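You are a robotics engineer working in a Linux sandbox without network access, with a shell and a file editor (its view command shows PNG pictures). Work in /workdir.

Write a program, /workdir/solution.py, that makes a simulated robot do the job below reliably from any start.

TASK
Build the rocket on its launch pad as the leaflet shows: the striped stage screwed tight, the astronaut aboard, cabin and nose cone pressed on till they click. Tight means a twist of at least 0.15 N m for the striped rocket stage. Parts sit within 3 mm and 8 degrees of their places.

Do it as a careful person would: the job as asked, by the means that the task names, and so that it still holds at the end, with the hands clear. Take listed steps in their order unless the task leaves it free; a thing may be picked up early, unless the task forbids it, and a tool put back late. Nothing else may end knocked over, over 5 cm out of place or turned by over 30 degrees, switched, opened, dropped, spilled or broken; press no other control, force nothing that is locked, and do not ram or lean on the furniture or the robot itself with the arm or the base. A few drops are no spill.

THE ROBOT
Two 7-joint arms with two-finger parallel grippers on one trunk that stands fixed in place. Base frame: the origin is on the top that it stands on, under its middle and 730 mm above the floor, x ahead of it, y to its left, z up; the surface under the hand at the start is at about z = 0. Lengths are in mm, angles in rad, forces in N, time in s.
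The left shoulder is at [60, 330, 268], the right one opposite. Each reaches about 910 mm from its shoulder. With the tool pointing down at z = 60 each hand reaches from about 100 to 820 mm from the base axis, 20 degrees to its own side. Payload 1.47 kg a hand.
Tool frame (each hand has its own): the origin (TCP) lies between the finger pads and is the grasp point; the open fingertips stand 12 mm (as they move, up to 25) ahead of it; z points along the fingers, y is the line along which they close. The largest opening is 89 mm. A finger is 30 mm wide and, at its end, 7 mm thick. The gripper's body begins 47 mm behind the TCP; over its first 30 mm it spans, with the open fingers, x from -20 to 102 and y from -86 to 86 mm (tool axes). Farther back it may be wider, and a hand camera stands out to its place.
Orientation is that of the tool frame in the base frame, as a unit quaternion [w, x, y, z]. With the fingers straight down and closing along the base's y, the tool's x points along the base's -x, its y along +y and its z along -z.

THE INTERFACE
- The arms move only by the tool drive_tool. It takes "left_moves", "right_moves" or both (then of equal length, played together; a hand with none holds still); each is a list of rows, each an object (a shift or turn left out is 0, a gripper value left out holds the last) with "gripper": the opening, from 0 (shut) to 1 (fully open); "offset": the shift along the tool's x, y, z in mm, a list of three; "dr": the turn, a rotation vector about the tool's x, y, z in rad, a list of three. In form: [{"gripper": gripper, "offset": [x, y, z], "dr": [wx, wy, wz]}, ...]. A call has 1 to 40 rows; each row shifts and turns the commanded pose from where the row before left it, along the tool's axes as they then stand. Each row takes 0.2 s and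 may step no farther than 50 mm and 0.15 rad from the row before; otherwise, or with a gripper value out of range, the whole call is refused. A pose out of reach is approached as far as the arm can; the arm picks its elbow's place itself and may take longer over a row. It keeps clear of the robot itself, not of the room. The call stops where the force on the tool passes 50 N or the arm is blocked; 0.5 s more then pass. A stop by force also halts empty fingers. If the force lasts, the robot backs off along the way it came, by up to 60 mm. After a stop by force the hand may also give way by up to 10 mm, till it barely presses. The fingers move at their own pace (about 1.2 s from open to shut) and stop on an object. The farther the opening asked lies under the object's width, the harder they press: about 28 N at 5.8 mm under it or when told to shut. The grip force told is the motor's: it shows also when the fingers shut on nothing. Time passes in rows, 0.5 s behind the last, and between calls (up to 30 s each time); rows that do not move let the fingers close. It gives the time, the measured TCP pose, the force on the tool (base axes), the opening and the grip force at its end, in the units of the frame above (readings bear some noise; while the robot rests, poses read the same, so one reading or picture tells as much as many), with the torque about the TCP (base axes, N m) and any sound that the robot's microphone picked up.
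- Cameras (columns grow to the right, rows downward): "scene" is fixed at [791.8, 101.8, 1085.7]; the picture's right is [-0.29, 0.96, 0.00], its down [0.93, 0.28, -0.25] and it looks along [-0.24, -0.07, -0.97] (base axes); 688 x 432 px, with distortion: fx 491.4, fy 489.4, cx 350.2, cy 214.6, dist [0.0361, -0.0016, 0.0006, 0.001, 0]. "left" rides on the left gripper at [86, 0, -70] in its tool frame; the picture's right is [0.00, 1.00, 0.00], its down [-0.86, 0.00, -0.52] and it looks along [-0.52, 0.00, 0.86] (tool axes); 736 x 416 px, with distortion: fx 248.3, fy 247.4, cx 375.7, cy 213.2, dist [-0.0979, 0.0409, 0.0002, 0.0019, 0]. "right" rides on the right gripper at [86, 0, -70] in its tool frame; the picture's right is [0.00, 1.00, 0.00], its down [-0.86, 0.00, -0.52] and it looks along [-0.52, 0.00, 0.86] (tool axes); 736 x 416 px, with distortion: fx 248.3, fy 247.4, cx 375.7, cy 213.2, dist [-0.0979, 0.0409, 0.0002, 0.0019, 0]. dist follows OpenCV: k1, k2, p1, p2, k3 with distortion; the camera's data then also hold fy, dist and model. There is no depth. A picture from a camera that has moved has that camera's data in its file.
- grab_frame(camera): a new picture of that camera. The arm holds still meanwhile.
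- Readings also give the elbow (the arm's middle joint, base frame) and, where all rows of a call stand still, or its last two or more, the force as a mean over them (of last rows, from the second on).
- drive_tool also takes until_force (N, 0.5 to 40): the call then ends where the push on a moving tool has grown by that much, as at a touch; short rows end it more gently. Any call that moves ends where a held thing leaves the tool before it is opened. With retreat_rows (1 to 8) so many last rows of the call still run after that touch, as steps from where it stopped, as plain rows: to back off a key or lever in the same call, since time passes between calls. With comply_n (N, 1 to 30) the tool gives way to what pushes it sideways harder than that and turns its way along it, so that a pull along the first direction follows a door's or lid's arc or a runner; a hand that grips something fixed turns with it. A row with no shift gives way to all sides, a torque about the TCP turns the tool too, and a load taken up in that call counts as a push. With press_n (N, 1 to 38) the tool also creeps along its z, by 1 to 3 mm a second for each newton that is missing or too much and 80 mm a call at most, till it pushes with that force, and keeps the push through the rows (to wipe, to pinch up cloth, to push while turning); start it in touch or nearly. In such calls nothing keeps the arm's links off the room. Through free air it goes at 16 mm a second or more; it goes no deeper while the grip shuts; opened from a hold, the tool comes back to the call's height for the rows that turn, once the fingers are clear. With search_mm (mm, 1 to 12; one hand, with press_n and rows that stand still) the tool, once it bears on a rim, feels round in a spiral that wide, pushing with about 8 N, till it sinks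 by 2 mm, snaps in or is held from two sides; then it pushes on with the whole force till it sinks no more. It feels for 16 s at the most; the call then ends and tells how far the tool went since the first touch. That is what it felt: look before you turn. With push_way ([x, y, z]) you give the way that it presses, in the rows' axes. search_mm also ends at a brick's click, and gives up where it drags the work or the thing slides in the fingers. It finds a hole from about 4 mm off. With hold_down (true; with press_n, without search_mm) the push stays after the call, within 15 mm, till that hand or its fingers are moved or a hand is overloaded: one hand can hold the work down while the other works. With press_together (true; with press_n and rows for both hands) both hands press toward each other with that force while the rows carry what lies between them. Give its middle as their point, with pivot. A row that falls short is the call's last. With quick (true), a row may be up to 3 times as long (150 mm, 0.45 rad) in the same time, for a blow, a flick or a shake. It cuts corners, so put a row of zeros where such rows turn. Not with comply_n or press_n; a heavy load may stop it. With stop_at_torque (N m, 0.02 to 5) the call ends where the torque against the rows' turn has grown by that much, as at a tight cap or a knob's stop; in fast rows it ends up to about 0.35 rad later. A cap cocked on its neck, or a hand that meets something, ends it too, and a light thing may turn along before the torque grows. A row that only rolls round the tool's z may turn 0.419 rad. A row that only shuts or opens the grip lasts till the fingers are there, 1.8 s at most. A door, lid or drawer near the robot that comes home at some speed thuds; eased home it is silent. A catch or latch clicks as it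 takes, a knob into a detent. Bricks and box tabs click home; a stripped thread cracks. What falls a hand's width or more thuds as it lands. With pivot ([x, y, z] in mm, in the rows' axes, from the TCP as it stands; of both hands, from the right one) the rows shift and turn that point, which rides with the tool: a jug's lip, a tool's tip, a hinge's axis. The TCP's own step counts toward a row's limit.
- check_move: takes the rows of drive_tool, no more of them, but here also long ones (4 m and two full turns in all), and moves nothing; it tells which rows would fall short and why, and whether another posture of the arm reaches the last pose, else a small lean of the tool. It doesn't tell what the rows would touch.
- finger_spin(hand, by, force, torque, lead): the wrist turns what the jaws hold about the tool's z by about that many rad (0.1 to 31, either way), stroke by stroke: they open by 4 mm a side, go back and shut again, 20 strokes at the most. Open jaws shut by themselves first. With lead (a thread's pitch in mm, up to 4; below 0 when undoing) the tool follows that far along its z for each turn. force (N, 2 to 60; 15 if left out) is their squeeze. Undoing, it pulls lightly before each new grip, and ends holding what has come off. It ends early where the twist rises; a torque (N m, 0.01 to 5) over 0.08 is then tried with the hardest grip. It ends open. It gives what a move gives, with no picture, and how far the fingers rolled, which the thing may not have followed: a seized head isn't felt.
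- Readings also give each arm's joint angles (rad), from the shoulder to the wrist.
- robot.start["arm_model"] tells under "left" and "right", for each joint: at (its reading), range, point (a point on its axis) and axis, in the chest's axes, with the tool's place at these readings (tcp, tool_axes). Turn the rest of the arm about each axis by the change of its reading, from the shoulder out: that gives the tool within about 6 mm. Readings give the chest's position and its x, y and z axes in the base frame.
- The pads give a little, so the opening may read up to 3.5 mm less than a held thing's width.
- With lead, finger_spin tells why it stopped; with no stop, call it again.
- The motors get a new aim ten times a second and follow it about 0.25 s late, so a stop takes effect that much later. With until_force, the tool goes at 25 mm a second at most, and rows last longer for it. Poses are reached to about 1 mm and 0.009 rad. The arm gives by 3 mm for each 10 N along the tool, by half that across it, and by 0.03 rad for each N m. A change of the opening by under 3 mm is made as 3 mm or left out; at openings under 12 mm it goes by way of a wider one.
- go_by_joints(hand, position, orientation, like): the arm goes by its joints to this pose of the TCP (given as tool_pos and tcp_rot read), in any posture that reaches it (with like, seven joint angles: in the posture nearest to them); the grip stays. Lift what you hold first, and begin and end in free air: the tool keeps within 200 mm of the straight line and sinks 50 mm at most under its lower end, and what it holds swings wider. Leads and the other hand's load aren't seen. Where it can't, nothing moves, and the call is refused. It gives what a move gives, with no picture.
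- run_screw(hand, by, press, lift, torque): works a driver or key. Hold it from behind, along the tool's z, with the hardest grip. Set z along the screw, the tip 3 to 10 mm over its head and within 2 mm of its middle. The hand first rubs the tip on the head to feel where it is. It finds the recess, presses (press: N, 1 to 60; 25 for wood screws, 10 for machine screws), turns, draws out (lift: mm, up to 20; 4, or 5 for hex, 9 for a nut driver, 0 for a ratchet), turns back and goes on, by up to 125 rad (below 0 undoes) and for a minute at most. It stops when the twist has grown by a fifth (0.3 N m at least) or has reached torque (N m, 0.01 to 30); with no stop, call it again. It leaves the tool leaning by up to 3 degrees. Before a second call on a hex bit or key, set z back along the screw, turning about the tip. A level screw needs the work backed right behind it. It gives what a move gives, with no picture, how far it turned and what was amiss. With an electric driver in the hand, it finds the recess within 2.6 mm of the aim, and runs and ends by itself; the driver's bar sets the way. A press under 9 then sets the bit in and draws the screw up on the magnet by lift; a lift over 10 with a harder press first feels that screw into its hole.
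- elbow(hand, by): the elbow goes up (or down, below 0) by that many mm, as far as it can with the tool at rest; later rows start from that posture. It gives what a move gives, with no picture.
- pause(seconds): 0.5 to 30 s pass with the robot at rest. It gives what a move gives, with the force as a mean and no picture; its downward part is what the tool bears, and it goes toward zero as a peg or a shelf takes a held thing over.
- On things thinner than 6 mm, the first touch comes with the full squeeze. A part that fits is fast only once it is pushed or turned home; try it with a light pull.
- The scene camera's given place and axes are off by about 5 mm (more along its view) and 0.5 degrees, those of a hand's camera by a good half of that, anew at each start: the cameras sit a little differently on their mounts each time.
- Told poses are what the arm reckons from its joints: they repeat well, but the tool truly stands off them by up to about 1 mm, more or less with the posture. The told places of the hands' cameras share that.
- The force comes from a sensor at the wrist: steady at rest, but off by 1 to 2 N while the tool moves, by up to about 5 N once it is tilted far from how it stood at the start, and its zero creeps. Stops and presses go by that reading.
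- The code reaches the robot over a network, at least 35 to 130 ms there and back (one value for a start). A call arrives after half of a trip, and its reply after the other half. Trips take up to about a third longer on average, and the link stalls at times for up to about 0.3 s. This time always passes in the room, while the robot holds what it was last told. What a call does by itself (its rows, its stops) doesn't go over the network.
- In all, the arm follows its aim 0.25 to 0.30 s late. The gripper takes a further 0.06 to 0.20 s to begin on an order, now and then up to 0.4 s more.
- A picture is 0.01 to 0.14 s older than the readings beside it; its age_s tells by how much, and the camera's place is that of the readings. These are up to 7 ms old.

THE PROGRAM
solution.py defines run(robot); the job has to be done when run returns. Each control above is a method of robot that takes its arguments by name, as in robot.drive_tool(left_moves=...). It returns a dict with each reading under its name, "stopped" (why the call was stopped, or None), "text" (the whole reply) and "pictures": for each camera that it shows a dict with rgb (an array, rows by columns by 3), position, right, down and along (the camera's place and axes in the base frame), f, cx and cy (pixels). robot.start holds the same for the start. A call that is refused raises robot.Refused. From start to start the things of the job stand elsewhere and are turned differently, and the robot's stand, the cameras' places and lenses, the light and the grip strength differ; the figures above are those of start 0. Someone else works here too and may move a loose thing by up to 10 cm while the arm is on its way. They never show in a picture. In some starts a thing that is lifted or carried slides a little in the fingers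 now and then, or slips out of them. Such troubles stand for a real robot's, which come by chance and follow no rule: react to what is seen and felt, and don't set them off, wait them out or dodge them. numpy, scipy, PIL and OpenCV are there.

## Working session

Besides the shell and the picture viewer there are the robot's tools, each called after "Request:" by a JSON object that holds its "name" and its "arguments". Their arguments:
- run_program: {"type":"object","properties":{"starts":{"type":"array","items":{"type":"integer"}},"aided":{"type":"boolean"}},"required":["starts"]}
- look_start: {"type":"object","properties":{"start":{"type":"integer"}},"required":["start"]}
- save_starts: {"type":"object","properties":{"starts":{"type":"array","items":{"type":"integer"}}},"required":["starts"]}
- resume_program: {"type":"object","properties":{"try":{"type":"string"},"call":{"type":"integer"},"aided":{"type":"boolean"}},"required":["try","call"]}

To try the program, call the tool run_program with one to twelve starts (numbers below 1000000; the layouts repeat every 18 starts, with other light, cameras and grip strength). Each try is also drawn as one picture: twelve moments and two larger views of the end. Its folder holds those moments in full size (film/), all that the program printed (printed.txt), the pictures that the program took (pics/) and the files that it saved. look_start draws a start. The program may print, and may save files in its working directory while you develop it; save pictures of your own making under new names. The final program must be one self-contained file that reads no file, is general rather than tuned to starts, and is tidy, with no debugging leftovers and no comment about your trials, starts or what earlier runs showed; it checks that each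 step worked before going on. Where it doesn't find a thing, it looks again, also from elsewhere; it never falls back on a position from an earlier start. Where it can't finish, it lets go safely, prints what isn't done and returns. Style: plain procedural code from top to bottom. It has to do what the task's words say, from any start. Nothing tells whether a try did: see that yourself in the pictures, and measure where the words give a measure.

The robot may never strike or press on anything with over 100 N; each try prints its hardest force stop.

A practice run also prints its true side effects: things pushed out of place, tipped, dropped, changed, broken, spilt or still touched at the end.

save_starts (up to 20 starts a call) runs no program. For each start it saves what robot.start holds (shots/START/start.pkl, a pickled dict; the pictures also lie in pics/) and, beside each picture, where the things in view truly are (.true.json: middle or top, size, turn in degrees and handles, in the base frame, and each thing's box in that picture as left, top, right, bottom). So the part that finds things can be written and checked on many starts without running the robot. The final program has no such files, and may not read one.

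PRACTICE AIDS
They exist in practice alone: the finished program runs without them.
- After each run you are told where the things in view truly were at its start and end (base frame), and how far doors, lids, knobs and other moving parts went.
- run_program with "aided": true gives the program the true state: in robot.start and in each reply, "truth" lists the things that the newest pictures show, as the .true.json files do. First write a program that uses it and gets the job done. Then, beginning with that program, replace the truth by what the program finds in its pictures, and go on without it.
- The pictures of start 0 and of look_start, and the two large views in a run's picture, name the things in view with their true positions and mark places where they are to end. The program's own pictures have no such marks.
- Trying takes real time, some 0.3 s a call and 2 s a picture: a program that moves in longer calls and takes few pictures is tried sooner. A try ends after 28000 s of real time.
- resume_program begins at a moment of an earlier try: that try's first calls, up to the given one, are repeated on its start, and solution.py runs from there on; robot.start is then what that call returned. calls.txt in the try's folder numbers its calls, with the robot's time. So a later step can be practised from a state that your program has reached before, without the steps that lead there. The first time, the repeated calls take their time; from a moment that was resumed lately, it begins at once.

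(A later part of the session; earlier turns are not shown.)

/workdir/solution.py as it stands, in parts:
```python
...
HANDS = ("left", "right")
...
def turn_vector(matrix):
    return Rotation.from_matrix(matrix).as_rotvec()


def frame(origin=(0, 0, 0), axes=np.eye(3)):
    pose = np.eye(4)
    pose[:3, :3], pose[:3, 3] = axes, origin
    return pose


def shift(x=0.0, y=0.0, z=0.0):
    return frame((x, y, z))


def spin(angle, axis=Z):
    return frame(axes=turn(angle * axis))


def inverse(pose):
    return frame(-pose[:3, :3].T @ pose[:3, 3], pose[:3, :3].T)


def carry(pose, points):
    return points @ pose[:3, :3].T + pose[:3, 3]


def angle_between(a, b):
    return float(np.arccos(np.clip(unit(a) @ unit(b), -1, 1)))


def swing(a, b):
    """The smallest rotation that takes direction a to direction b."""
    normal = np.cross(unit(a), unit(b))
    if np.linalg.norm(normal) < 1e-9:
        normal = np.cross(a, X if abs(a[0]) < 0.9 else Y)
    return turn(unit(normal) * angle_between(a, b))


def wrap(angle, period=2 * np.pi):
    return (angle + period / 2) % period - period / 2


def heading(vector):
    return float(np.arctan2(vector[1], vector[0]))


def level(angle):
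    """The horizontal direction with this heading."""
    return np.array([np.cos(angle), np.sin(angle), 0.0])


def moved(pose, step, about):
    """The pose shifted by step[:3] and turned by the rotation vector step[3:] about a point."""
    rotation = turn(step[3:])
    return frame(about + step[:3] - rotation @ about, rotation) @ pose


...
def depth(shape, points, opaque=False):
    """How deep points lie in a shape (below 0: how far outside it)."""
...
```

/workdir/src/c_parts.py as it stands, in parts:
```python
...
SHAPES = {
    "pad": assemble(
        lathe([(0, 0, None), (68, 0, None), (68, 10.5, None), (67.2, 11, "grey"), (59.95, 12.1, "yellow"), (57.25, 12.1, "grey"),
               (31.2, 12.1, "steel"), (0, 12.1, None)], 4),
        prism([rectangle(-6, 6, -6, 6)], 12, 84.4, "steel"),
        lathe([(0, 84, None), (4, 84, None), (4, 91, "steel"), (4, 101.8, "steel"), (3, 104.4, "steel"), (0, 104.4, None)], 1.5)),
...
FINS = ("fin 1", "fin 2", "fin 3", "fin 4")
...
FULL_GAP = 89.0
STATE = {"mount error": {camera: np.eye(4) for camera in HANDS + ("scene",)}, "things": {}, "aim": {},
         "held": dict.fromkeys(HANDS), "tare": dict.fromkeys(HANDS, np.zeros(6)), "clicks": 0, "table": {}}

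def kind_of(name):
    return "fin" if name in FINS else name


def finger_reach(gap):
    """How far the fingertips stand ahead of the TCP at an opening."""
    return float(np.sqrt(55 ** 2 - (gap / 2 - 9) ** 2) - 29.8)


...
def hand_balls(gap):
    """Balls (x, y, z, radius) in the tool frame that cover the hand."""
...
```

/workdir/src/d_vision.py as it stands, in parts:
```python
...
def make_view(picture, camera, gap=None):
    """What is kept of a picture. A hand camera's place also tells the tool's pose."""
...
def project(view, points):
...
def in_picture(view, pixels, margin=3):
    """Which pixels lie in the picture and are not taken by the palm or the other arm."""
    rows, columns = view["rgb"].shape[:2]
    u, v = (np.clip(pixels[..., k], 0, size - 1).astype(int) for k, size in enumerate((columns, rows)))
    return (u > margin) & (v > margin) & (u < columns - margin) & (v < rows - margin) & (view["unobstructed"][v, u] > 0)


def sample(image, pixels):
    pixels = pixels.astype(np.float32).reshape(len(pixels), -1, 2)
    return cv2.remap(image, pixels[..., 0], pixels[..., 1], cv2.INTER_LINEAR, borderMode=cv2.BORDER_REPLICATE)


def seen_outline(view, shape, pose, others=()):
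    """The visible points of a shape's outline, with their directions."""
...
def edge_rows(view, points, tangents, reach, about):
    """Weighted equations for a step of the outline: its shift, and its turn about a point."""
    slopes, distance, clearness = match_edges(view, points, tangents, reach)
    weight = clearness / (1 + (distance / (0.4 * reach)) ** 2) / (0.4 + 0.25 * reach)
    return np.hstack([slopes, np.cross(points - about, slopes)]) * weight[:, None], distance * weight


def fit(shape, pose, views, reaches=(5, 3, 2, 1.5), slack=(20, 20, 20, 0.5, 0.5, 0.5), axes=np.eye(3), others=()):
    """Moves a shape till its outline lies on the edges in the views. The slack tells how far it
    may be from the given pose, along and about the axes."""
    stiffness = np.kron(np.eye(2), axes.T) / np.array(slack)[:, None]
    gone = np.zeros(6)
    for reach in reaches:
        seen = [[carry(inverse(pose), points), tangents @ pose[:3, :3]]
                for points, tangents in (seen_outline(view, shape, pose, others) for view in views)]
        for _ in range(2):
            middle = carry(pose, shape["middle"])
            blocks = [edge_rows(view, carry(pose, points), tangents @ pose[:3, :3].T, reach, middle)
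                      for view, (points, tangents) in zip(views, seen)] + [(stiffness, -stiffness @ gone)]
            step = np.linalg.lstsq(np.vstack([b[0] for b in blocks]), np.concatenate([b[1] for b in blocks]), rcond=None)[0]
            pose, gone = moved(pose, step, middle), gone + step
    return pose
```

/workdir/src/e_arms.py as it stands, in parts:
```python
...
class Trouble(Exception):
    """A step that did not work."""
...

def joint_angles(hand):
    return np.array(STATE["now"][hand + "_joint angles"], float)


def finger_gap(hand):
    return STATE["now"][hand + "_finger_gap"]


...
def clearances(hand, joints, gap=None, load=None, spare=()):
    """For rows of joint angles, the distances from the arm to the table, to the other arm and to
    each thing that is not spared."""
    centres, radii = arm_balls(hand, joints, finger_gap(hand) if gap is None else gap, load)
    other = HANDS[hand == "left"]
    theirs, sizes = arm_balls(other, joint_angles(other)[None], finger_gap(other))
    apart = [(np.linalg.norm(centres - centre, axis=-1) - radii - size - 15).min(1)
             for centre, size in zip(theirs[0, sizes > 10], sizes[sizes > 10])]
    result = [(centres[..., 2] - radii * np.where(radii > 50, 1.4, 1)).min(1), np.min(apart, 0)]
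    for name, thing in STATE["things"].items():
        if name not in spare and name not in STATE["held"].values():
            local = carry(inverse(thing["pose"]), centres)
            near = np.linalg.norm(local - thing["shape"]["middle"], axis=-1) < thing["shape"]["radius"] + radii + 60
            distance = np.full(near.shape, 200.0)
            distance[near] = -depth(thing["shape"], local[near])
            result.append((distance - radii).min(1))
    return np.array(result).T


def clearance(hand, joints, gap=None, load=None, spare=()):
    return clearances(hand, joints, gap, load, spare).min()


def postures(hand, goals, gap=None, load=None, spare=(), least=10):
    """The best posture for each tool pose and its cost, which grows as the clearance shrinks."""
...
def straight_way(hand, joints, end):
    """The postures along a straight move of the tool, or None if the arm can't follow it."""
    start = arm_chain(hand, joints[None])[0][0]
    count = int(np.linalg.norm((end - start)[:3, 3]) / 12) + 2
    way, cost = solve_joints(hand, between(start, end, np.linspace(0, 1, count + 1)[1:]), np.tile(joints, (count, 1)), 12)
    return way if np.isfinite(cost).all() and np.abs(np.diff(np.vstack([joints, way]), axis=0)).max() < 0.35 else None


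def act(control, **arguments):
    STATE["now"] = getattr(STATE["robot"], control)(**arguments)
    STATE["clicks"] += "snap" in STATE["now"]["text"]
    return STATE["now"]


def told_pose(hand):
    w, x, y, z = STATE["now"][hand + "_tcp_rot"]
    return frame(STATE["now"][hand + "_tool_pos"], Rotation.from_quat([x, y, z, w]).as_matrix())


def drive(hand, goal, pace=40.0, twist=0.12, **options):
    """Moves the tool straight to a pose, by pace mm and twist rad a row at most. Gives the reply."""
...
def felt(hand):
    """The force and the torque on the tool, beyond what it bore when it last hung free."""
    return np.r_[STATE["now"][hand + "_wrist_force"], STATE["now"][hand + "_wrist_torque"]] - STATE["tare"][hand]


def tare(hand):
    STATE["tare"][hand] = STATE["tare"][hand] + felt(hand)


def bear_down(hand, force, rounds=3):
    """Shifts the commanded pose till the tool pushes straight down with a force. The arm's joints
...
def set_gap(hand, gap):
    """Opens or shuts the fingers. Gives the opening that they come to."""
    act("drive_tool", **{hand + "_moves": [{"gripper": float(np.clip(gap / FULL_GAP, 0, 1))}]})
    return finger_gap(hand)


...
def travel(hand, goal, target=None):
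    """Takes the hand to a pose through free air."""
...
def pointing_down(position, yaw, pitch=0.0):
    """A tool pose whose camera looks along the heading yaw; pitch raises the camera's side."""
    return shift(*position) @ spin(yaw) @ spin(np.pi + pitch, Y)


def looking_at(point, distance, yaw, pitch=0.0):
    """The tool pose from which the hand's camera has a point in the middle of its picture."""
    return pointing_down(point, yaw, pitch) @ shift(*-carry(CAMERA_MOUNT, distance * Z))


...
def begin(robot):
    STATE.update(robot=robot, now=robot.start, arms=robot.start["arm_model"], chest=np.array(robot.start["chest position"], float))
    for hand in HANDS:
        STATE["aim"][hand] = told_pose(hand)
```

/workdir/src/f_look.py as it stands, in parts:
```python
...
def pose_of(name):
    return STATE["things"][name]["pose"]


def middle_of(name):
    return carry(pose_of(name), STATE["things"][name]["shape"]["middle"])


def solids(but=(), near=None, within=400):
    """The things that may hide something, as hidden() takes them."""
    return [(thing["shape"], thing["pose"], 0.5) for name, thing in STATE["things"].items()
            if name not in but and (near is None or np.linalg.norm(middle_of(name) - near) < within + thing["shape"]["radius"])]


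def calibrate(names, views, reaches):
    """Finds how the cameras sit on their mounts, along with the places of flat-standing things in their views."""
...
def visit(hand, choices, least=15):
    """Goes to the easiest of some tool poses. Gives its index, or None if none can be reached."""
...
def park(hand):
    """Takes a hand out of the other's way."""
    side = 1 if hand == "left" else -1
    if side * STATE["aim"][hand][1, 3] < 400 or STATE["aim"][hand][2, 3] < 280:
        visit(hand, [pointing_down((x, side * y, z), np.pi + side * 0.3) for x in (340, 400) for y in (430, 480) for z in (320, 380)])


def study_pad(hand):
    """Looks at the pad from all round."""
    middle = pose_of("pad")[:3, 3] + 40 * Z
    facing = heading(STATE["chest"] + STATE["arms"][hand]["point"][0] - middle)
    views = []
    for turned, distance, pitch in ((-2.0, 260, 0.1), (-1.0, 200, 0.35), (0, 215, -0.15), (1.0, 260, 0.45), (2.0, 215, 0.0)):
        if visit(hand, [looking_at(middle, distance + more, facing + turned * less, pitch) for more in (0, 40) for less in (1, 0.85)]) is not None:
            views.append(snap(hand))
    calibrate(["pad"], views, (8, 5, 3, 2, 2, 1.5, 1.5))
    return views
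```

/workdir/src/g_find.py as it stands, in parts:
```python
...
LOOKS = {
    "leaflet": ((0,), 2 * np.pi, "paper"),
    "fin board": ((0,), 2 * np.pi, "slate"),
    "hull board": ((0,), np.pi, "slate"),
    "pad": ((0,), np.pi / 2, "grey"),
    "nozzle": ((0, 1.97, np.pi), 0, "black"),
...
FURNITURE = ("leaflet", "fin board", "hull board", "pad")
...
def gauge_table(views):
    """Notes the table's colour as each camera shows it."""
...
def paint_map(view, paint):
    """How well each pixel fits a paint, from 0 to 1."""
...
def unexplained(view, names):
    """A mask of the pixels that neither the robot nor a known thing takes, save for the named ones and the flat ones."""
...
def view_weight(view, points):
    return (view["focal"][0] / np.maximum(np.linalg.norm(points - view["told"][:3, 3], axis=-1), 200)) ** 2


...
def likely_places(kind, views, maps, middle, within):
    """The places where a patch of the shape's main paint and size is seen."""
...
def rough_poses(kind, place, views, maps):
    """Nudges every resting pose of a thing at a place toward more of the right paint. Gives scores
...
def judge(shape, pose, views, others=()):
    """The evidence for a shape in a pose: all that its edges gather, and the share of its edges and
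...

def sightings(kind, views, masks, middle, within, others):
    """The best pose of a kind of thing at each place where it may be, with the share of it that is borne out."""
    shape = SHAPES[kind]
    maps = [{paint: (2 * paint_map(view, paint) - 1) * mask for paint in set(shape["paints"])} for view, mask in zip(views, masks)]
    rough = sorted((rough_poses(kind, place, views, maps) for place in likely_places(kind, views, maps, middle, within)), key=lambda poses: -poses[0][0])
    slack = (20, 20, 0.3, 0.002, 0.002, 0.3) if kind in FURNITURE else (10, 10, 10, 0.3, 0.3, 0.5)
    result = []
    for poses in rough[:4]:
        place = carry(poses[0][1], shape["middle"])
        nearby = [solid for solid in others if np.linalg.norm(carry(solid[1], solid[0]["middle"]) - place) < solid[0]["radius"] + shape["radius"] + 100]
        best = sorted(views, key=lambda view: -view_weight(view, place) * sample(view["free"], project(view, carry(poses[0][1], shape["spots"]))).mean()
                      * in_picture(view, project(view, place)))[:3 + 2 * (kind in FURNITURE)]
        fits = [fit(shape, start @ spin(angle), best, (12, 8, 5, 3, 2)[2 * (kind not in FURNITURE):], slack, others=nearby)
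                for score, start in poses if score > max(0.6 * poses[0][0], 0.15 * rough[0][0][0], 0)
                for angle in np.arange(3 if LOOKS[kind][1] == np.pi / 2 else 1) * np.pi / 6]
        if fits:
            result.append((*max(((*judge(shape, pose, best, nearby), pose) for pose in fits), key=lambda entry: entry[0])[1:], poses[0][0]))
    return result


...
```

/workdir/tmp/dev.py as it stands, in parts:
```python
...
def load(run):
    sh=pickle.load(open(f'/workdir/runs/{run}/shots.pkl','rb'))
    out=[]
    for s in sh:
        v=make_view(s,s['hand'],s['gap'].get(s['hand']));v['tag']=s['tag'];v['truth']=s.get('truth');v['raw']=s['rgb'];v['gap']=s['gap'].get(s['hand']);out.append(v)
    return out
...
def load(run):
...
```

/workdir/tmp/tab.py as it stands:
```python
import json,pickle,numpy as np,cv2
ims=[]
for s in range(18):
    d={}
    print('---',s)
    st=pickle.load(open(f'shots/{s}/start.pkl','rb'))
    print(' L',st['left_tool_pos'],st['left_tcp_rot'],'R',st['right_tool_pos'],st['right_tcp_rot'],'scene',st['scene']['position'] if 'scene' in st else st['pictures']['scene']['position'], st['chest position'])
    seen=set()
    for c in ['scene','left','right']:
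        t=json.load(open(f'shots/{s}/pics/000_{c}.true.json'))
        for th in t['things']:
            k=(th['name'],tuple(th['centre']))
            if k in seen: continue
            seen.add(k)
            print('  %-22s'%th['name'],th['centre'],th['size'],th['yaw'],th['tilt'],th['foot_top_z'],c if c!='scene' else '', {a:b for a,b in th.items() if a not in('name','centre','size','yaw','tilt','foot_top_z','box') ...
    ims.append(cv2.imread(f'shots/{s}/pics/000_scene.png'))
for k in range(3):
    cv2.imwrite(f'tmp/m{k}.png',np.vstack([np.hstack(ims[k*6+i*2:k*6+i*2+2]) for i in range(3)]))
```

View /workdir/tmp/a.png

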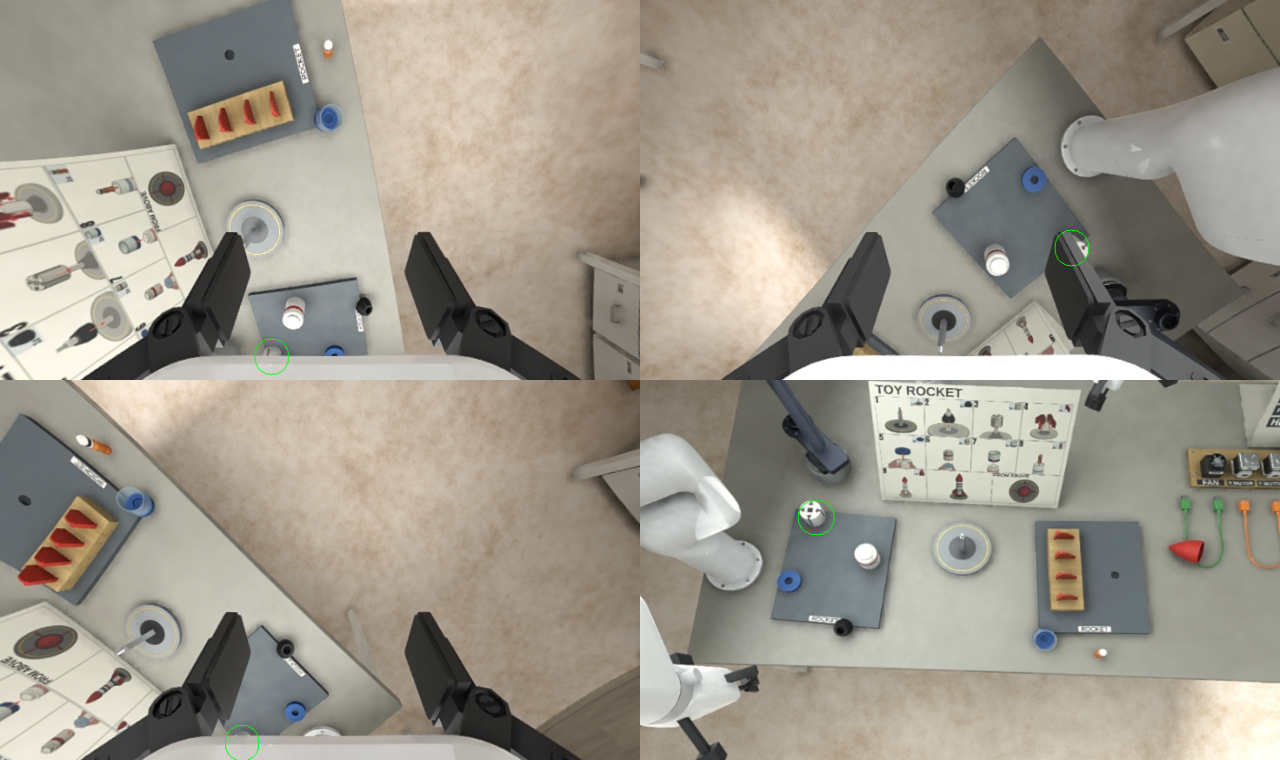

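```bash
cd /workdir && mkdir -p old && cp -r src old/src_a && python3 - <<'EOF'
import pickle
st=pickle.load(open('/workdir/shots/0/start.pkl','rb'));print(st['arm_model']['left']['range'])
for s in range(18):
    st=pickle.load(open(f'/workdir/shots/{s}/start.pkl','rb'));print(s,st['left_tool_pos'],st['right_tool_pos'],st['left_tcp_rot'],st['left_finger_gap'],st['left_joint angles'][0],st['right_joint angles'][0])
EOF
grep -h "stopped\|Stopped" runs/01[0-4]*/printed.txt | cut -c1-330 | sed 's/[0-9.-]\+/N/g' | sed 's/.*gap N//' | sort | uniq -c | sort -rn | head -12; python3 tmp/tab.py | head -70 | cut -c1-260
```

```text
[[-3.05433, 3.05433], [-2.02458, 2.05949], [-3.05433, 3.05433], [-0.05236, 3.15905], [-3.05433, 3.05433], [-1.65806, 3.10669], [-3.05433, 3.05433]]
0 [368.0, 133.2, 325.8] [349.6, -176.2, 332.5] [0.0, 0.0, 1.0, 0.0] 88.8 1.068 1.07
1 [383.9, 78.6, 289.5] [490.7, -349.9, 275.3] [0.0, 0.0, 1.0, 0.0] 88.9 0.691 1.304
2 [361.3, 150.8, 321.8] [549.6, -329.8, 321.7] [-0.001, -0.001, 1.0, -0.001] 88.7 0.866 1.857
3 [373.3, 119.8, 329.0] [405.8, -222.1, 326.1] [-0.001, -0.001, 1.0, 0.0] 88.8 1.059 1.354
4 [439.0, 147.5, 265.5] [425.5, -184.2, 294.2] [0.0, 0.0, 1.0, 0.0] 88.8 0.695 1.424
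5 [383.1, 80.4, 328.9] [384.8, -257.0, 329.5] [0.0, 0.0, 1.0, 0.0] 89.0 0.737 1.278
6 [441.6, 137.8, 244.1] [341.6, -192.7, 344.3] [0.0, 0.001, 1.0, 0.0] 88.9 0.696 1.079
7 [373.0, 119.5, 315.8] [417.9, -333.1, 308.6] [0.0, 0.0, 1.0, 0.0] 88.8 0.897 -1.019
8 [366.1, 137.8, 328.2] [343.2, -189.0, 336.2] [-0.001, -0.001, 1.0, -0.002] 88.8 1.07 1.075
9 [441.4, 138.8, 253.2] [432.5, -163.8, 293.5] [0.0, 0.0, 1.0, 0.0] 88.7 0.696 1.443
10 [388.7, 47.1, 324.6] [457.8, -342.1, 257.9] [0.0, 0.0, 1.0, 0.0] 88.8 0.567 1.255
11 [451.6, 101.2, 254.8] [389.5, -250.7, 307.5] [0.0, 0.0, 1.0, 0.0] 88.7 0.473 1.293
12 [425.6, 181.2, 311.3] [356.9, -160.1, 324.2] [0.0, 0.0, 1.0, 0.0] 88.8 0.684 1.054
13 [462.0, 24.7, 279.7] [413.5, -356.1, 278.8] [0.0, 0.0, 1.0, 0.0] 88.8 0.403 1.122
14 [368.6, 133.1, 352.7] [550.1, -331.0, 216.3] [0.0, -0.001, 1.0, -0.001] 88.7 1.052 1.829
15 [442.9, 134.2, 291.7] [437.7, -149.4, 244.6] [0.0, 0.0, 1.0, 0.0] 88.8 0.792 1.459
16 [406.6, 220.6, 315.2] [372.9, -119.0, 301.3] [0.001, 0.001, 1.0, 0.0] 88.7 1.353 0.967
17 [378.8, 100.5, 330.9] [371.2, -276.0, 352.4] [0.0, -0.001, 1.0, 0.0] 88.7 0.761 1.272
      6  stopped in row N (left hand): the force on the tool changed by as much as was asked; the commanded pose now lies on the row's line, as far along as the tool got
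      2  stopped in row N (right hand): the torque grew by the amount asked; the commanded pose is now the measured one
      1  stopped in row N (left hand): the held thing left the tool; the commanded pose is now the measured one
      1  fingers rolled: N | strokes: N | stopped: the grip shut on nothing
--- 0
 L [368.0, 133.2, 325.8] [0.0, 0.0, 1.0, 0.0] R [349.6, -176.2, 332.5] [0.0, 0.0, 1.0, 0.0] scene [ 791.8  101.8 1085.7] [-0.0, -0.0, 268.0]
  launch pad             [457.0, 16.0, 52.0] [136.0, 136.0, 104.0] 115.0 0 [0.0, 104.0]  
  rocket nozzle          [441.0, -149.0, 12.0] [42.0, 40.0, 24.0] -55.0 0 [0.0, 24.0]  
  slotted tail section   [431.0, -313.0, 34.0] [48.0, 48.0, 44.0] -164.0 0 [12.0, 56.0]  
  locking ring           [534.0, -254.0, 17.0] [52.0, 49.0, 10.0] 102.0 0 [12.0, 22.0]  
  rocket fin             [587.0, 275.0, 43.0] [45.0, 9.0, 60.0] 85.0 2 [12.0, 73.0]  
  rocket fin             [537.0, 279.0, 43.0] [45.0, 9.0, 60.0] 85.0 2 [12.0, 73.0]  
  rocket fin             [488.0, 283.0, 43.0] [45.0, 9.0, 60.0] 85.0 2 [12.0, 73.0]  
  rocket fin             [438.0, 287.0, 43.0] [45.0, 9.0, 60.0] 85.0 2 [12.0, 73.0]  
  astronaut figure       [451.0, 170.0, 23.0] [18.0, 18.0, 46.0] -25.0 0 [0.0, 46.0]  
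  striped rocket stage   [647.0, -34.0, 29.0] [48.0, 48.0, 57.0] 164.0 0 [0.0, 57.0]  
  rocket cabin           [592.0, 122.0, 20.0] [48.0, 48.0, 40.0] 91.0 0 [0.0, 40.0]  
  nose cone              [398.0, 404.0, 31.0] [55.0, 55.0, 69.0] -147.0 115 [-12.0, 74.0]  
  toy rocket leaflet     [174.0, 6.0, 133.0] [420.0, 193.0, 265.0] 89.0 0 [0.0, 265.0]  
  hull board             [491.0, -296.0, 6.0] [240.0, 280.0, 12.0] 88.0 0 [0.0, 12.0]  
  fin board              [527.0, 341.0, 17.0] [240.0, 280.0, 34.0] 85.0 0 [0.0, 34.0]  
--- 1
 L [383.9, 78.6, 289.5] [0.0, 0.0, 1.0, 0.0] R [490.7, -349.9, 275.3] [0.0, 0.0, 1.0, 0.0] scene [ 796.1  109.1 1041.5] [0.0, -0.1, 268.0]
  launch pad             [413.0, -106.0, 52.0] [136.0, 136.0, 104.0] 90.0 0 [0.0, 104.0]  
  rocket nozzle          [576.0, -184.0, 12.0] [42.0, 40.0, 24.0] -126.0 0 [0.0, 24.0]  
  slotted tail section   [418.0, -293.0, 34.0] [48.0, 48.0, 44.0] 110.0 0 [12.0, 56.0]  
  locking ring           [392.0, -397.0, 17.0] [52.0, 49.0, 10.0] -137.0 0 [12.0, 22.0]  
  rocket fin             [532.0, 169.0, 43.0] [45.0, 9.0, 60.0] 84.0 2 [12.0, 73.0]  
  rocket fin             [482.0, 175.0, 43.0] [45.0, 9.0, 60.0] 84.0 2 [12.0, 73.0]  
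  rocket fin             [433.0, 180.0, 43.0] [45.0, 9.0, 60.0] 84.0 2 [12.0, 73.0]  
  rocket fin             [383.0, 186.0, 43.0] [45.0, 9.0, 60.0] 84.0 2 [12.0, 73.0]  
  astronaut figure       [418.0, 54.0, 23.0] [18.0, 18.0, 46.0] -31.0 0 [0.0, 46.0]  
  striped rocket stage   [652.0, -162.0, 29.0] [48.0, 48.0, 57.0] 15.0 0 [0.0, 57.0]  
  rocket cabin           [588.0, 253.0, 32.0] [48.0, 48.0, 40.0] 165.0 0 [12.0, 52.0]  
  nose cone              [509.0, 89.0, 20.0] [55.0, 55.0, 69.0] 131.0 115 [-23.0, 62.0]  
  hull board             [481.0, -398.0, 6.0] [240.0, 280.0, 12.0] 87.0 0 [0.0, 12.0]  
  toy rocket leaflet     [169.0, -41.0, 133.0] [420.0, 193.0, 265.0] 94.0 0 [0.0, 265.0]  
  fin board              [474.0, 237.0, 17.0] [240.0, 280.0, 34.0] 84.0 0 [0.0, 34.0]  
--- 2
 L [361.3, 150.8, 321.8] [-0.001, -0.001, 1.0, -0.001] R [549.6, -329.8, 321.7] [0.0, 0.0, 1.0, 0.0] scene [ 759.5  -67.6 1086.8] [0.1, -0.1, 268.1]
  launch pad             [467.0, 58.0, 52.0] [136.0, 136.0, 104.0] 106.0 0 [0.0, 104.0]  
  rocket nozzle          [639.0, 80.0, 12.0] [42.0, 40.0, 24.0] 82.0 0 [0.0, 24.0]  
  slotted tail section   [501.0, -87.0, 22.0] [48.0, 48.0, 44.0] -122.0 0 [0.0, 44.0]  
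  locking ring           [374.0, -225.0, 12.0] [52.0, 49.0, 10.0] 178.0 17 [-1.0, 26.0]  
  rocket fin             [536.0, 248.0, 43.0] [45.0, 9.0, 60.0] 92.0 2 [12.0, 73.0]  
  rocket fin             [486.0, 246.0, 43.0] [45.0, 9.0, 60.0] 92.0 2 [12.0, 73.0]  
  rocket fin             [436.0, 245.0, 43.0] [45.0, 9.0, 60.0] 92.0 2 [12.0, 73.0]  
  rocket fin             [386.0, 243.0, 43.0] [45.0, 9.0, 60.0] 92.0 2 [12.0, 73.0]  
  astronaut figure       [345.0, 127.0, 23.0] [18.0, 18.0, 46.0] -146.0 0 [0.0, 46.0]  
  striped rocket stage   [657.0, -90.0, 29.0] [48.0, 48.0, 57.0] 80.0 0 [0.0, 57.0]  
  rocket cabin           [540.0, 316.0, 32.0] [48.0, 48.0, 40.0] 71.0 0 [12.0, 52.0]  
  nose cone              [369.0, 438.0, 27.0] [55.0, 55.0, 69.0] -178.0 91 [-11.0, 64.0]  
  hull board             [520.0, -290.0, 6.0] [240.0, 280.0, 12.0] 79.0 0 [0.0, 12.0]  
  toy rocket leaflet     [172.0, 18.0, 133.0] [420.0, 193.0, 265.0] 94.0 0 [0.0, 265.0]  
  fin board              [469.0, 307.0, 17.0] [240.0, 280.0, 34.0] 92.0 0 [0.0, 34.0]  
--- 3
 L [373.3, 119.8, 329.0] [-0.001, -0.001, 1.0, 0.0] R [405.8, -222.1, 326.1] [0.0, 0.0, 1.0, -0.001] scene [ 938.7  199.1 1383.6] [0.1, 0.1, 268.0]
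  launch pad             [476.0, -67.0, 52.0] [136.0, 136.0, 104.0] 122.0 0 [0.0, 104.0]  
  rocket nozzle          [342.0, -379.0, 20.0] [42.0, 40.0, 24.0] -135.0 25 [-3.0, 43.0]  
  slotted tail section   [543.0, -371.0, 34.0] [48.0, 48.0, 44.0] 164.0 0 [12.0, 56.0]  
  locking ring           [620.0, -80.0, 5.0] [52.0, 49.0, 10.0] 105.0 0 [0.0, 10.0]  
  rocket fin             [575.0, 179.0, 43.0] [45.0, 9.0, 60.0] 86.0 2 [12.0, 73.0]  
  rocket fin             [525.0, 183.0, 43.0] [45.0, 9.0, 60.0] 86.0 2 [12.0, 73.0]  
  rocket fin             [475.0, 187.0, 43.0] [45.0, 9.0, 60.0] 86.0 2 [12.0, 73.0]  
  rocket fin             [425.0, 190.0, 43.0] [45.0, 9.0, 60.0] 86.0 2 [12.0, 73.0]  
  astronaut figure       [484.0, 80.0, 23.0] [18.0, 18.0, 46.0] -83.0 0 [0.0, 46.0]  
  striped rocket stage   [477.0, -271.0, 41.0] [48.0, 48.0, 57.0] 11.0 0 [12.0, 69.0]  
  rocket cabin           [562.0, 100.0, 26.0] [48.0, 48.0, 40.0] -144.0 18 [-3.0, 56.0]  
  nose cone              [599.0, 268.0, 31.0] [55.0, 55.0, 69.0] -154.0 115 [-8.0, 71.0]  
  toy rocket leaflet     [218.0, -83.0, 133.0] [420.0, 193.0, 265.0] 91.0 0 [0.0, 265.0]  
  hull board             [493.0, -332.0, 6.0] [240.0, 280.0, 12.0] 90.0 0 [0.0, 12.0]  
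  fin board              [515.0, 245.0, 17.0] [240.0, 280.0, 34.0] 86.0 0 [0.0, 34.0]  
--- 4
 L [439.0, 147.5, 265.5] [0.0, 0.0, 1.0, 0.0] R [425.5, -184.2, 294.2] [0.001, 0.001, 1.0, -0.001] scene [ 820.3 -105.9 1034.5] [-0.0, 0.1, 267.9]Traceback (most recent call last):
  File "/workdir/tmp/tab.py", line 7, in <module>
    print(' L',st['left_tool_pos'],st['left_tcp_rot'],'R',st['right_tool_pos'],st['right_tcp_rot'],'scene',st['scene']['position'] if 'scene' in st else st['pictures']['scene']['position'], st['chest position'])
    ~~~~~^^^^^^^^^^^^^^^^^^^^^^^^^^^^^^^^^^^^^^^^^^^^^^^^^^^^^^^^^^^^^^^^^^^^^^^^^^^^^^^^^^^^^^^^^^^^^^^^^^^^^^^^^^^^^^^^^^^^^^^^^^^^^^^^^^^^^^^^^^^^^^^^^^^^^^^^^^^^^^^^^^^^^^^^^^^^^^^^^^^^^^^^^^^^^^^^^^^^^^^^^^
BrokenPipeError: [Errno 32] Broken pipe
```

```bash
cd /workdir && python3 - <<'EOF'
p='src/d_vision.py';s=open(p).read()
i=s.index('def fit(')
s=s[:i]+'''def fit(shape, pose, views, reaches=(5, 3, 2, 1.5), slack=(20, 20, 20, 0.5, 0.5, 0.5), axes=np.eye(3), others=(), riders=()):
    """Moves a shape till its outline lies on the edges in the views. The slack tells how far it
    may be from the given pose, along and about the axes. Riders are shapes that move with it,
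    with their poses in its frame."""
    stiffness = np.kron(np.eye(2), axes.T) / np.array(slack)[:, None]
    gone = np.zeros(6)
    for reach in reaches:
        group = [(shape, pose, 0.5)] + [(rider, pose @ offset, 0.5) for rider, offset in riders]
        seen = [(view, carry(inverse(pose), points), tangents @ pose[:3, :3]) for view in views for k, member in enumerate(group)
                for points, tangents in [seen_outline(view, *member[:2], [*group[:k], *group[k + 1:], *others])]]
        for _ in range(2):
            middle = carry(pose, shape["middle"])
            blocks = [edge_rows(view, carry(pose, points), tangents @ pose[:3, :3].T, reach, middle) for view, points, tangents in seen]
            blocks.append((stiffness, -stiffness @ gone))
            step = np.linalg.lstsq(np.vstack([b[0] for b in blocks]), np.concatenate([b[1] for b in blocks]), rcond=None)[0]
            pose, gone = moved(pose, step, middle), gone + step
    return pose
'''
open(p,'w').write(s)

p='src/f_look.py';s=open(p).read()
s=s[:s.index('def study_pad')].rstrip()+'\n'
s=s.replace('''def solids(''','''def note(name, pose):
    STATE["things"].setdefault(name, dict(kind=kind_of(name), shape=SHAPES[kind_of(name)]))["pose"] = pose


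def solids(''')
s+='''

def nearest_hands(point):
    return sorted(HANDS, key=lambda hand: np.linalg.norm(STATE["chest"] + STATE["arms"][hand]["point"][0] - point))


def other_hand(hand):
    return HANDS[hand == "left"]


def look_round(hand, point, stations):
    """Views of a point from stations, each given as its turn from the hand's own side, distance and pitch."""
    facing, views = heading(STATE["chest"] + STATE["arms"][hand]["point"][0] - point), []
    for turned, distance, pitch in stations:
        if visit(hand, [looking_at(point, distance + more, facing + turned * factor, pitch + lean)
                        for more in (0, 45) for factor in (0.75, 1.25) for lean in (-0.15, 0.15)]) is not None:
            views.append(snap(hand))
    return views
'''
open(p,'w').write(s)

p='src/g_find.py';s=open(p).read()
i=s.index('def sightings(')
s=s[:i]+'''def sharpen(kind, pose, views, others):
    """Fits a kind of thing to the edges, from a rough pose. Gives the evidence, the share borne out and the pose."""
    shape = SHAPES[kind]
    slack = (20, 20, 0.3, 0.002, 0.002, 0.3) if kind in FURNITURE else (10, 10, 10, 0.3, 0.3, 0.5)
    close = max(view_weight(view, pose[:3, 3]) for view in views) > 1
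    pose = fit(shape, pose, views, (12, 8, 5, 3, 2)[0 if kind in FURNITURE else 2 - close:], slack, others=others)
    if LOOKS[kind][1] == np.pi / 2:
        pose = max((pose @ spin(angle) for angle in np.arange(9) * np.pi / 18), key=lambda pose: judge(shape, pose, views, others)[0])
        pose = fit(shape, pose, views, (3, 2), slack, others=others)
    return (*judge(shape, pose, views, others), pose)


def sightings(name, views, masks, middle, within, others):
    """The best pose of a thing at each place where it may be, with the share of it that is borne out."""
    kind = kind_of(name)
    shape = SHAPES[kind]
    maps = [{paint: (2 * paint_map(view, paint) - 1) * mask for paint in set(shape["paints"])} for view, mask in zip(views, masks)]
    rough = sorted((rough_poses(kind, place, views, maps) for place in likely_places(kind, views, maps, middle, within)), key=lambda poses: -poses[0][0])
    groups = [[pose for score, pose in poses if score > max(0.6 * poses[0][0], 0.15 * rough[0][0][0], 0)] for poses in rough[:4]]
    if name in STATE["things"] and np.linalg.norm(middle_of(name) - middle) < within:
        groups.append([pose_of(name)])
    result = []
    for poses in filter(None, groups):
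        place = carry(poses[0], shape["middle"])
        nearby = [solid for solid in others if np.linalg.norm(carry(solid[1], solid[0]["middle"]) - place) < solid[0]["radius"] + shape["radius"] + 100]
        best = sorted(views, key=lambda view: -view_weight(view, place) * sample(view["free"], project(view, carry(poses[0], shape["spots"]))).mean()
                      * in_picture(view, project(view, place)))[:3 + 2 * (kind in FURNITURE)]
        result.append(max((sharpen(kind, pose, best, nearby) for pose in poses), key=lambda entry: entry[0]))
    return result


def search(names, views, middle, within):
    """Looks for things within a distance of a place. Gives for those found how much is borne out, and the pose."""
    masks, others = [unexplained(view, names) for view in views], solids(names)
    places, found = [], {}
    for row, name in enumerate(names):
        shape = SHAPES[kind_of(name)]
        for _, share, pose in sorted(sightings(name, views, masks, middle, within, others), key=lambda entry: -entry[0]):
            place = carry(pose, shape["middle"])
            column = next((k for k, other in enumerate(places) if np.linalg.norm(other - place) < 0.7 * shape["radius"]), len(places))
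            places += [place] * (column == len(places))
            doubted = any(name == other and np.linalg.norm(place - spot) < 20 for other, spot in STATE["not there"])
            found.setdefault((row, column), (share * (0.5 if doubted and within > 150 else 1), pose))
    gains = [[np.log1p(found.get((row, column), (0,))[0] / 0.05) for column in range(len(places))] for row in range(len(names))]
    return {names[row]: found[row, column] for row, column in zip(*linear_sum_assignment(gains, maximize=True)) if (row, column) in found}
'''
open(p,'w').write(s)

p='src/c_parts.py';s=open(p).read()
s=s.replace('''"clicks": 0, "table": {}}''','''"clicks": 0, "table": {},
         "not there": [], "rocket": []}''')
open(p,'w').write(s)

p='src/e_arms.py';s=open(p).read()
s=s.replace('''    STATE["clicks"] += "snap" in STATE["now"]["text"]
    return STATE["now"]
''','''    STATE["clicks"] += "snap" in STATE["now"]["text"]
    for hand, name in STATE["held"].items():
        if name:
            thing = STATE["things"][name]
            thing["pose"] = told_pose(hand) @ thing["in hand"]
            if "left the tool" in STATE["now"]["text"] or finger_gap(hand) < 0.4 * thing["width"]:
                STATE["held"][hand], STATE["aim"][hand], thing["fallen"] = None, told_pose(hand), True
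                raise Trouble(f"the {name} slipped out of the {hand} hand")
    return STATE["now"]
''')
s=s.replace('other = HANDS[hand == "left"]','other = other_hand(hand)')
s=s.replace('''def joint_angles(hand):''','''def other_hand(hand):
    return HANDS[hand == "left"]


def joint_angles(hand):''')
open(p,'w').write(s)
p='src/f_look.py';s=open(p).read()
s=s.replace('''def other_hand(hand):
    return HANDS[hand == "left"]


''','')
open(p,'w').write(s)
EOF
rm src/h_grasp.py
cat > src/h_locate.py <<'EOF'


# ------------------------------------------------------------------------------------ locating

TABLE_MIDDLE = np.array([420.0, 0.0, 0.0])
LOOK_ALIKES = (("nozzle",), ("stage", "tail"), ("cabin", "ring"), ("nose",), ("astronaut",))

# Rounds of places that each hand looks at, on its own side of the table: x, y and the camera's heading.
LOOKOUTS = (((540, 20, 2.6), (330, 230, -1.57), (520, 340, 3.14)),
            ((680, 160, 3.14), (470, 520, -2.4), (200, 150, -0.6), (470, 200, 1.9)))
CLOSE = ((1.1, 175, 0.1), (-1.1, 175, 0.1))
WIDE = ((0.9, 330, 0.2), (-1.3, 330, 0.2))
ALL_ROUND = ((-1.7, 260, 0.1), (-0.9, 200, 0.35), (0, 215, -0.15), (0.9, 260, 0.4), (1.7, 215, 0.0))


def overview(lookouts):
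    """Views of the whole table."""
    views = []
    for hand, side in zip(HANDS, (1, -1)):
        park(other_hand(hand))
        for x, y, yaw in lookouts:
            if visit(hand, [looking_at((x, side * y, 0), distance, side * yaw, 0.33) for distance in (450, 480)]) is not None:
                views.append(snap(hand))
    park("right")
    return views + [snap("scene")]


def find(names, views, middle, within, least=0.1):
    """Notes the places of the named things that the views show clearly enough. Gives their names."""
    found = {name: pose for name, (share, pose) in search(names, views, middle, within).items() if share > least}
    for name, pose in found.items():
        note(name, pose)
    return list(found)


def survey():
    """Finds the leaflet, the boards, the pad and the parts, and how the cameras sit on their mounts."""
    note("stand", np.eye(4))
    for hand in HANDS:
        drive(hand, shift(z=max(0, 350 - STATE["aim"][hand][2, 3])) @ STATE["aim"][hand])
    views = []
    for lookouts in LOOKOUTS:
        views += overview(lookouts)
        gauge_table(views)
        if len([name for names in (FURNITURE[:1], FURNITURE[1:3], FURNITURE[3:]) for name in find(names, views, TABLE_MIDDLE, 680)]) == len(FURNITURE):
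            break
    if "pad" not in STATE["things"]:
        raise Trouble("the launch pad is not to be seen")
    boards = [name for name in FURNITURE[1:3] if name in STATE["things"]]
    for board in boards:
        hand = nearest_hands(middle_of(board))[0]
        views += look_round(hand, middle_of(board), [(0, 380, 0.25)])
        park(hand)
    calibrate(boards + ["pad"], views, (8, 5, 3, 2, 1.5))
    if "fin board" in boards:
        for k, name in enumerate(FINS):
            note(name, pose_of("fin board") @ shift(-84.6, 50 * k - 65, 13))
    for names in LOOK_ALIKES:
        find(names, views, TABLE_MIDDLE, 680)
    study_pad()


def study_pad():
    """Measures the pad, and with it the cameras, from close by and all round."""
    for _ in range(3):
        middle, views = middle_of("pad"), []
        for hand in HANDS:
            park(other_hand(hand))
            views += look_round(hand, middle - 12 * Z, ALL_ROUND)
        if views and find(["pad"], views, middle, 140) and min(judge(SHAPES["pad"], pose_of("pad"), [view])[1] for view in views) > 0.05:
            calibrate(["pad"], views, (5, 3, 2, 2, 1.5, 1.5))
            return
        find(["pad"], overview(LOOKOUTS[0]), TABLE_MIDDLE, 680)
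    raise Trouble("the launch pad could not be measured")


def refit(name, views, slack=(20, 20, 20, 0.5, 0.5, 0.5), axes=np.eye(3), reaches=(5, 3, 2, 1.5)):
    """Moves a thing onto its edges in the views. Gives the share of it that they bear out."""
    thing, others = STATE["things"][name], solids([name], middle_of(name), 150)
    thing["pose"] = fit(thing["shape"], thing["pose"], views, reaches, slack, axes, others)
    return judge(thing["shape"], thing["pose"], views, others)[1]


def measure(name, views):
    """Fits a loose part closely; one that stands nearly upright stands quite so. Gives the share borne out."""
    share = refit(name, views, reaches=(3, 2, 1.5))
    if name not in FINS and angle_between(pose_of(name)[:3, 2], Z) < 0.05:
        note(name, moved(pose_of(name), np.r_[0, 0, 0, turn_vector(swing(pose_of(name)[:3, 2], Z))], middle_of(name)))
        share = refit(name, views, (5, 5, 5, 0.001, 0.001, 0.3), reaches=(2, 1.5))
    return share


def locate(name, attempt):
    """Finds a loose part, looking ever wider till close views bear it out. Gives the hand that looked and its views."""
    kin = [other for group in (*LOOK_ALIKES, (name,) * (name in FINS)) if name in group for other in group if other not in STATE["rocket"]]
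    for hand in HANDS:
        set_gap(hand, FULL_GAP)
    last = middle_of(name) * [1, 1, 0] if name in STATE["things"] else None
    if last is not None and STATE["things"][name].pop("fallen", False):
        del STATE["things"][name]
    for lookouts in (None, WIDE, *LOOKOUTS):
        if lookouts is WIDE and last is not None:
            hand = nearest_hands(last)[0]
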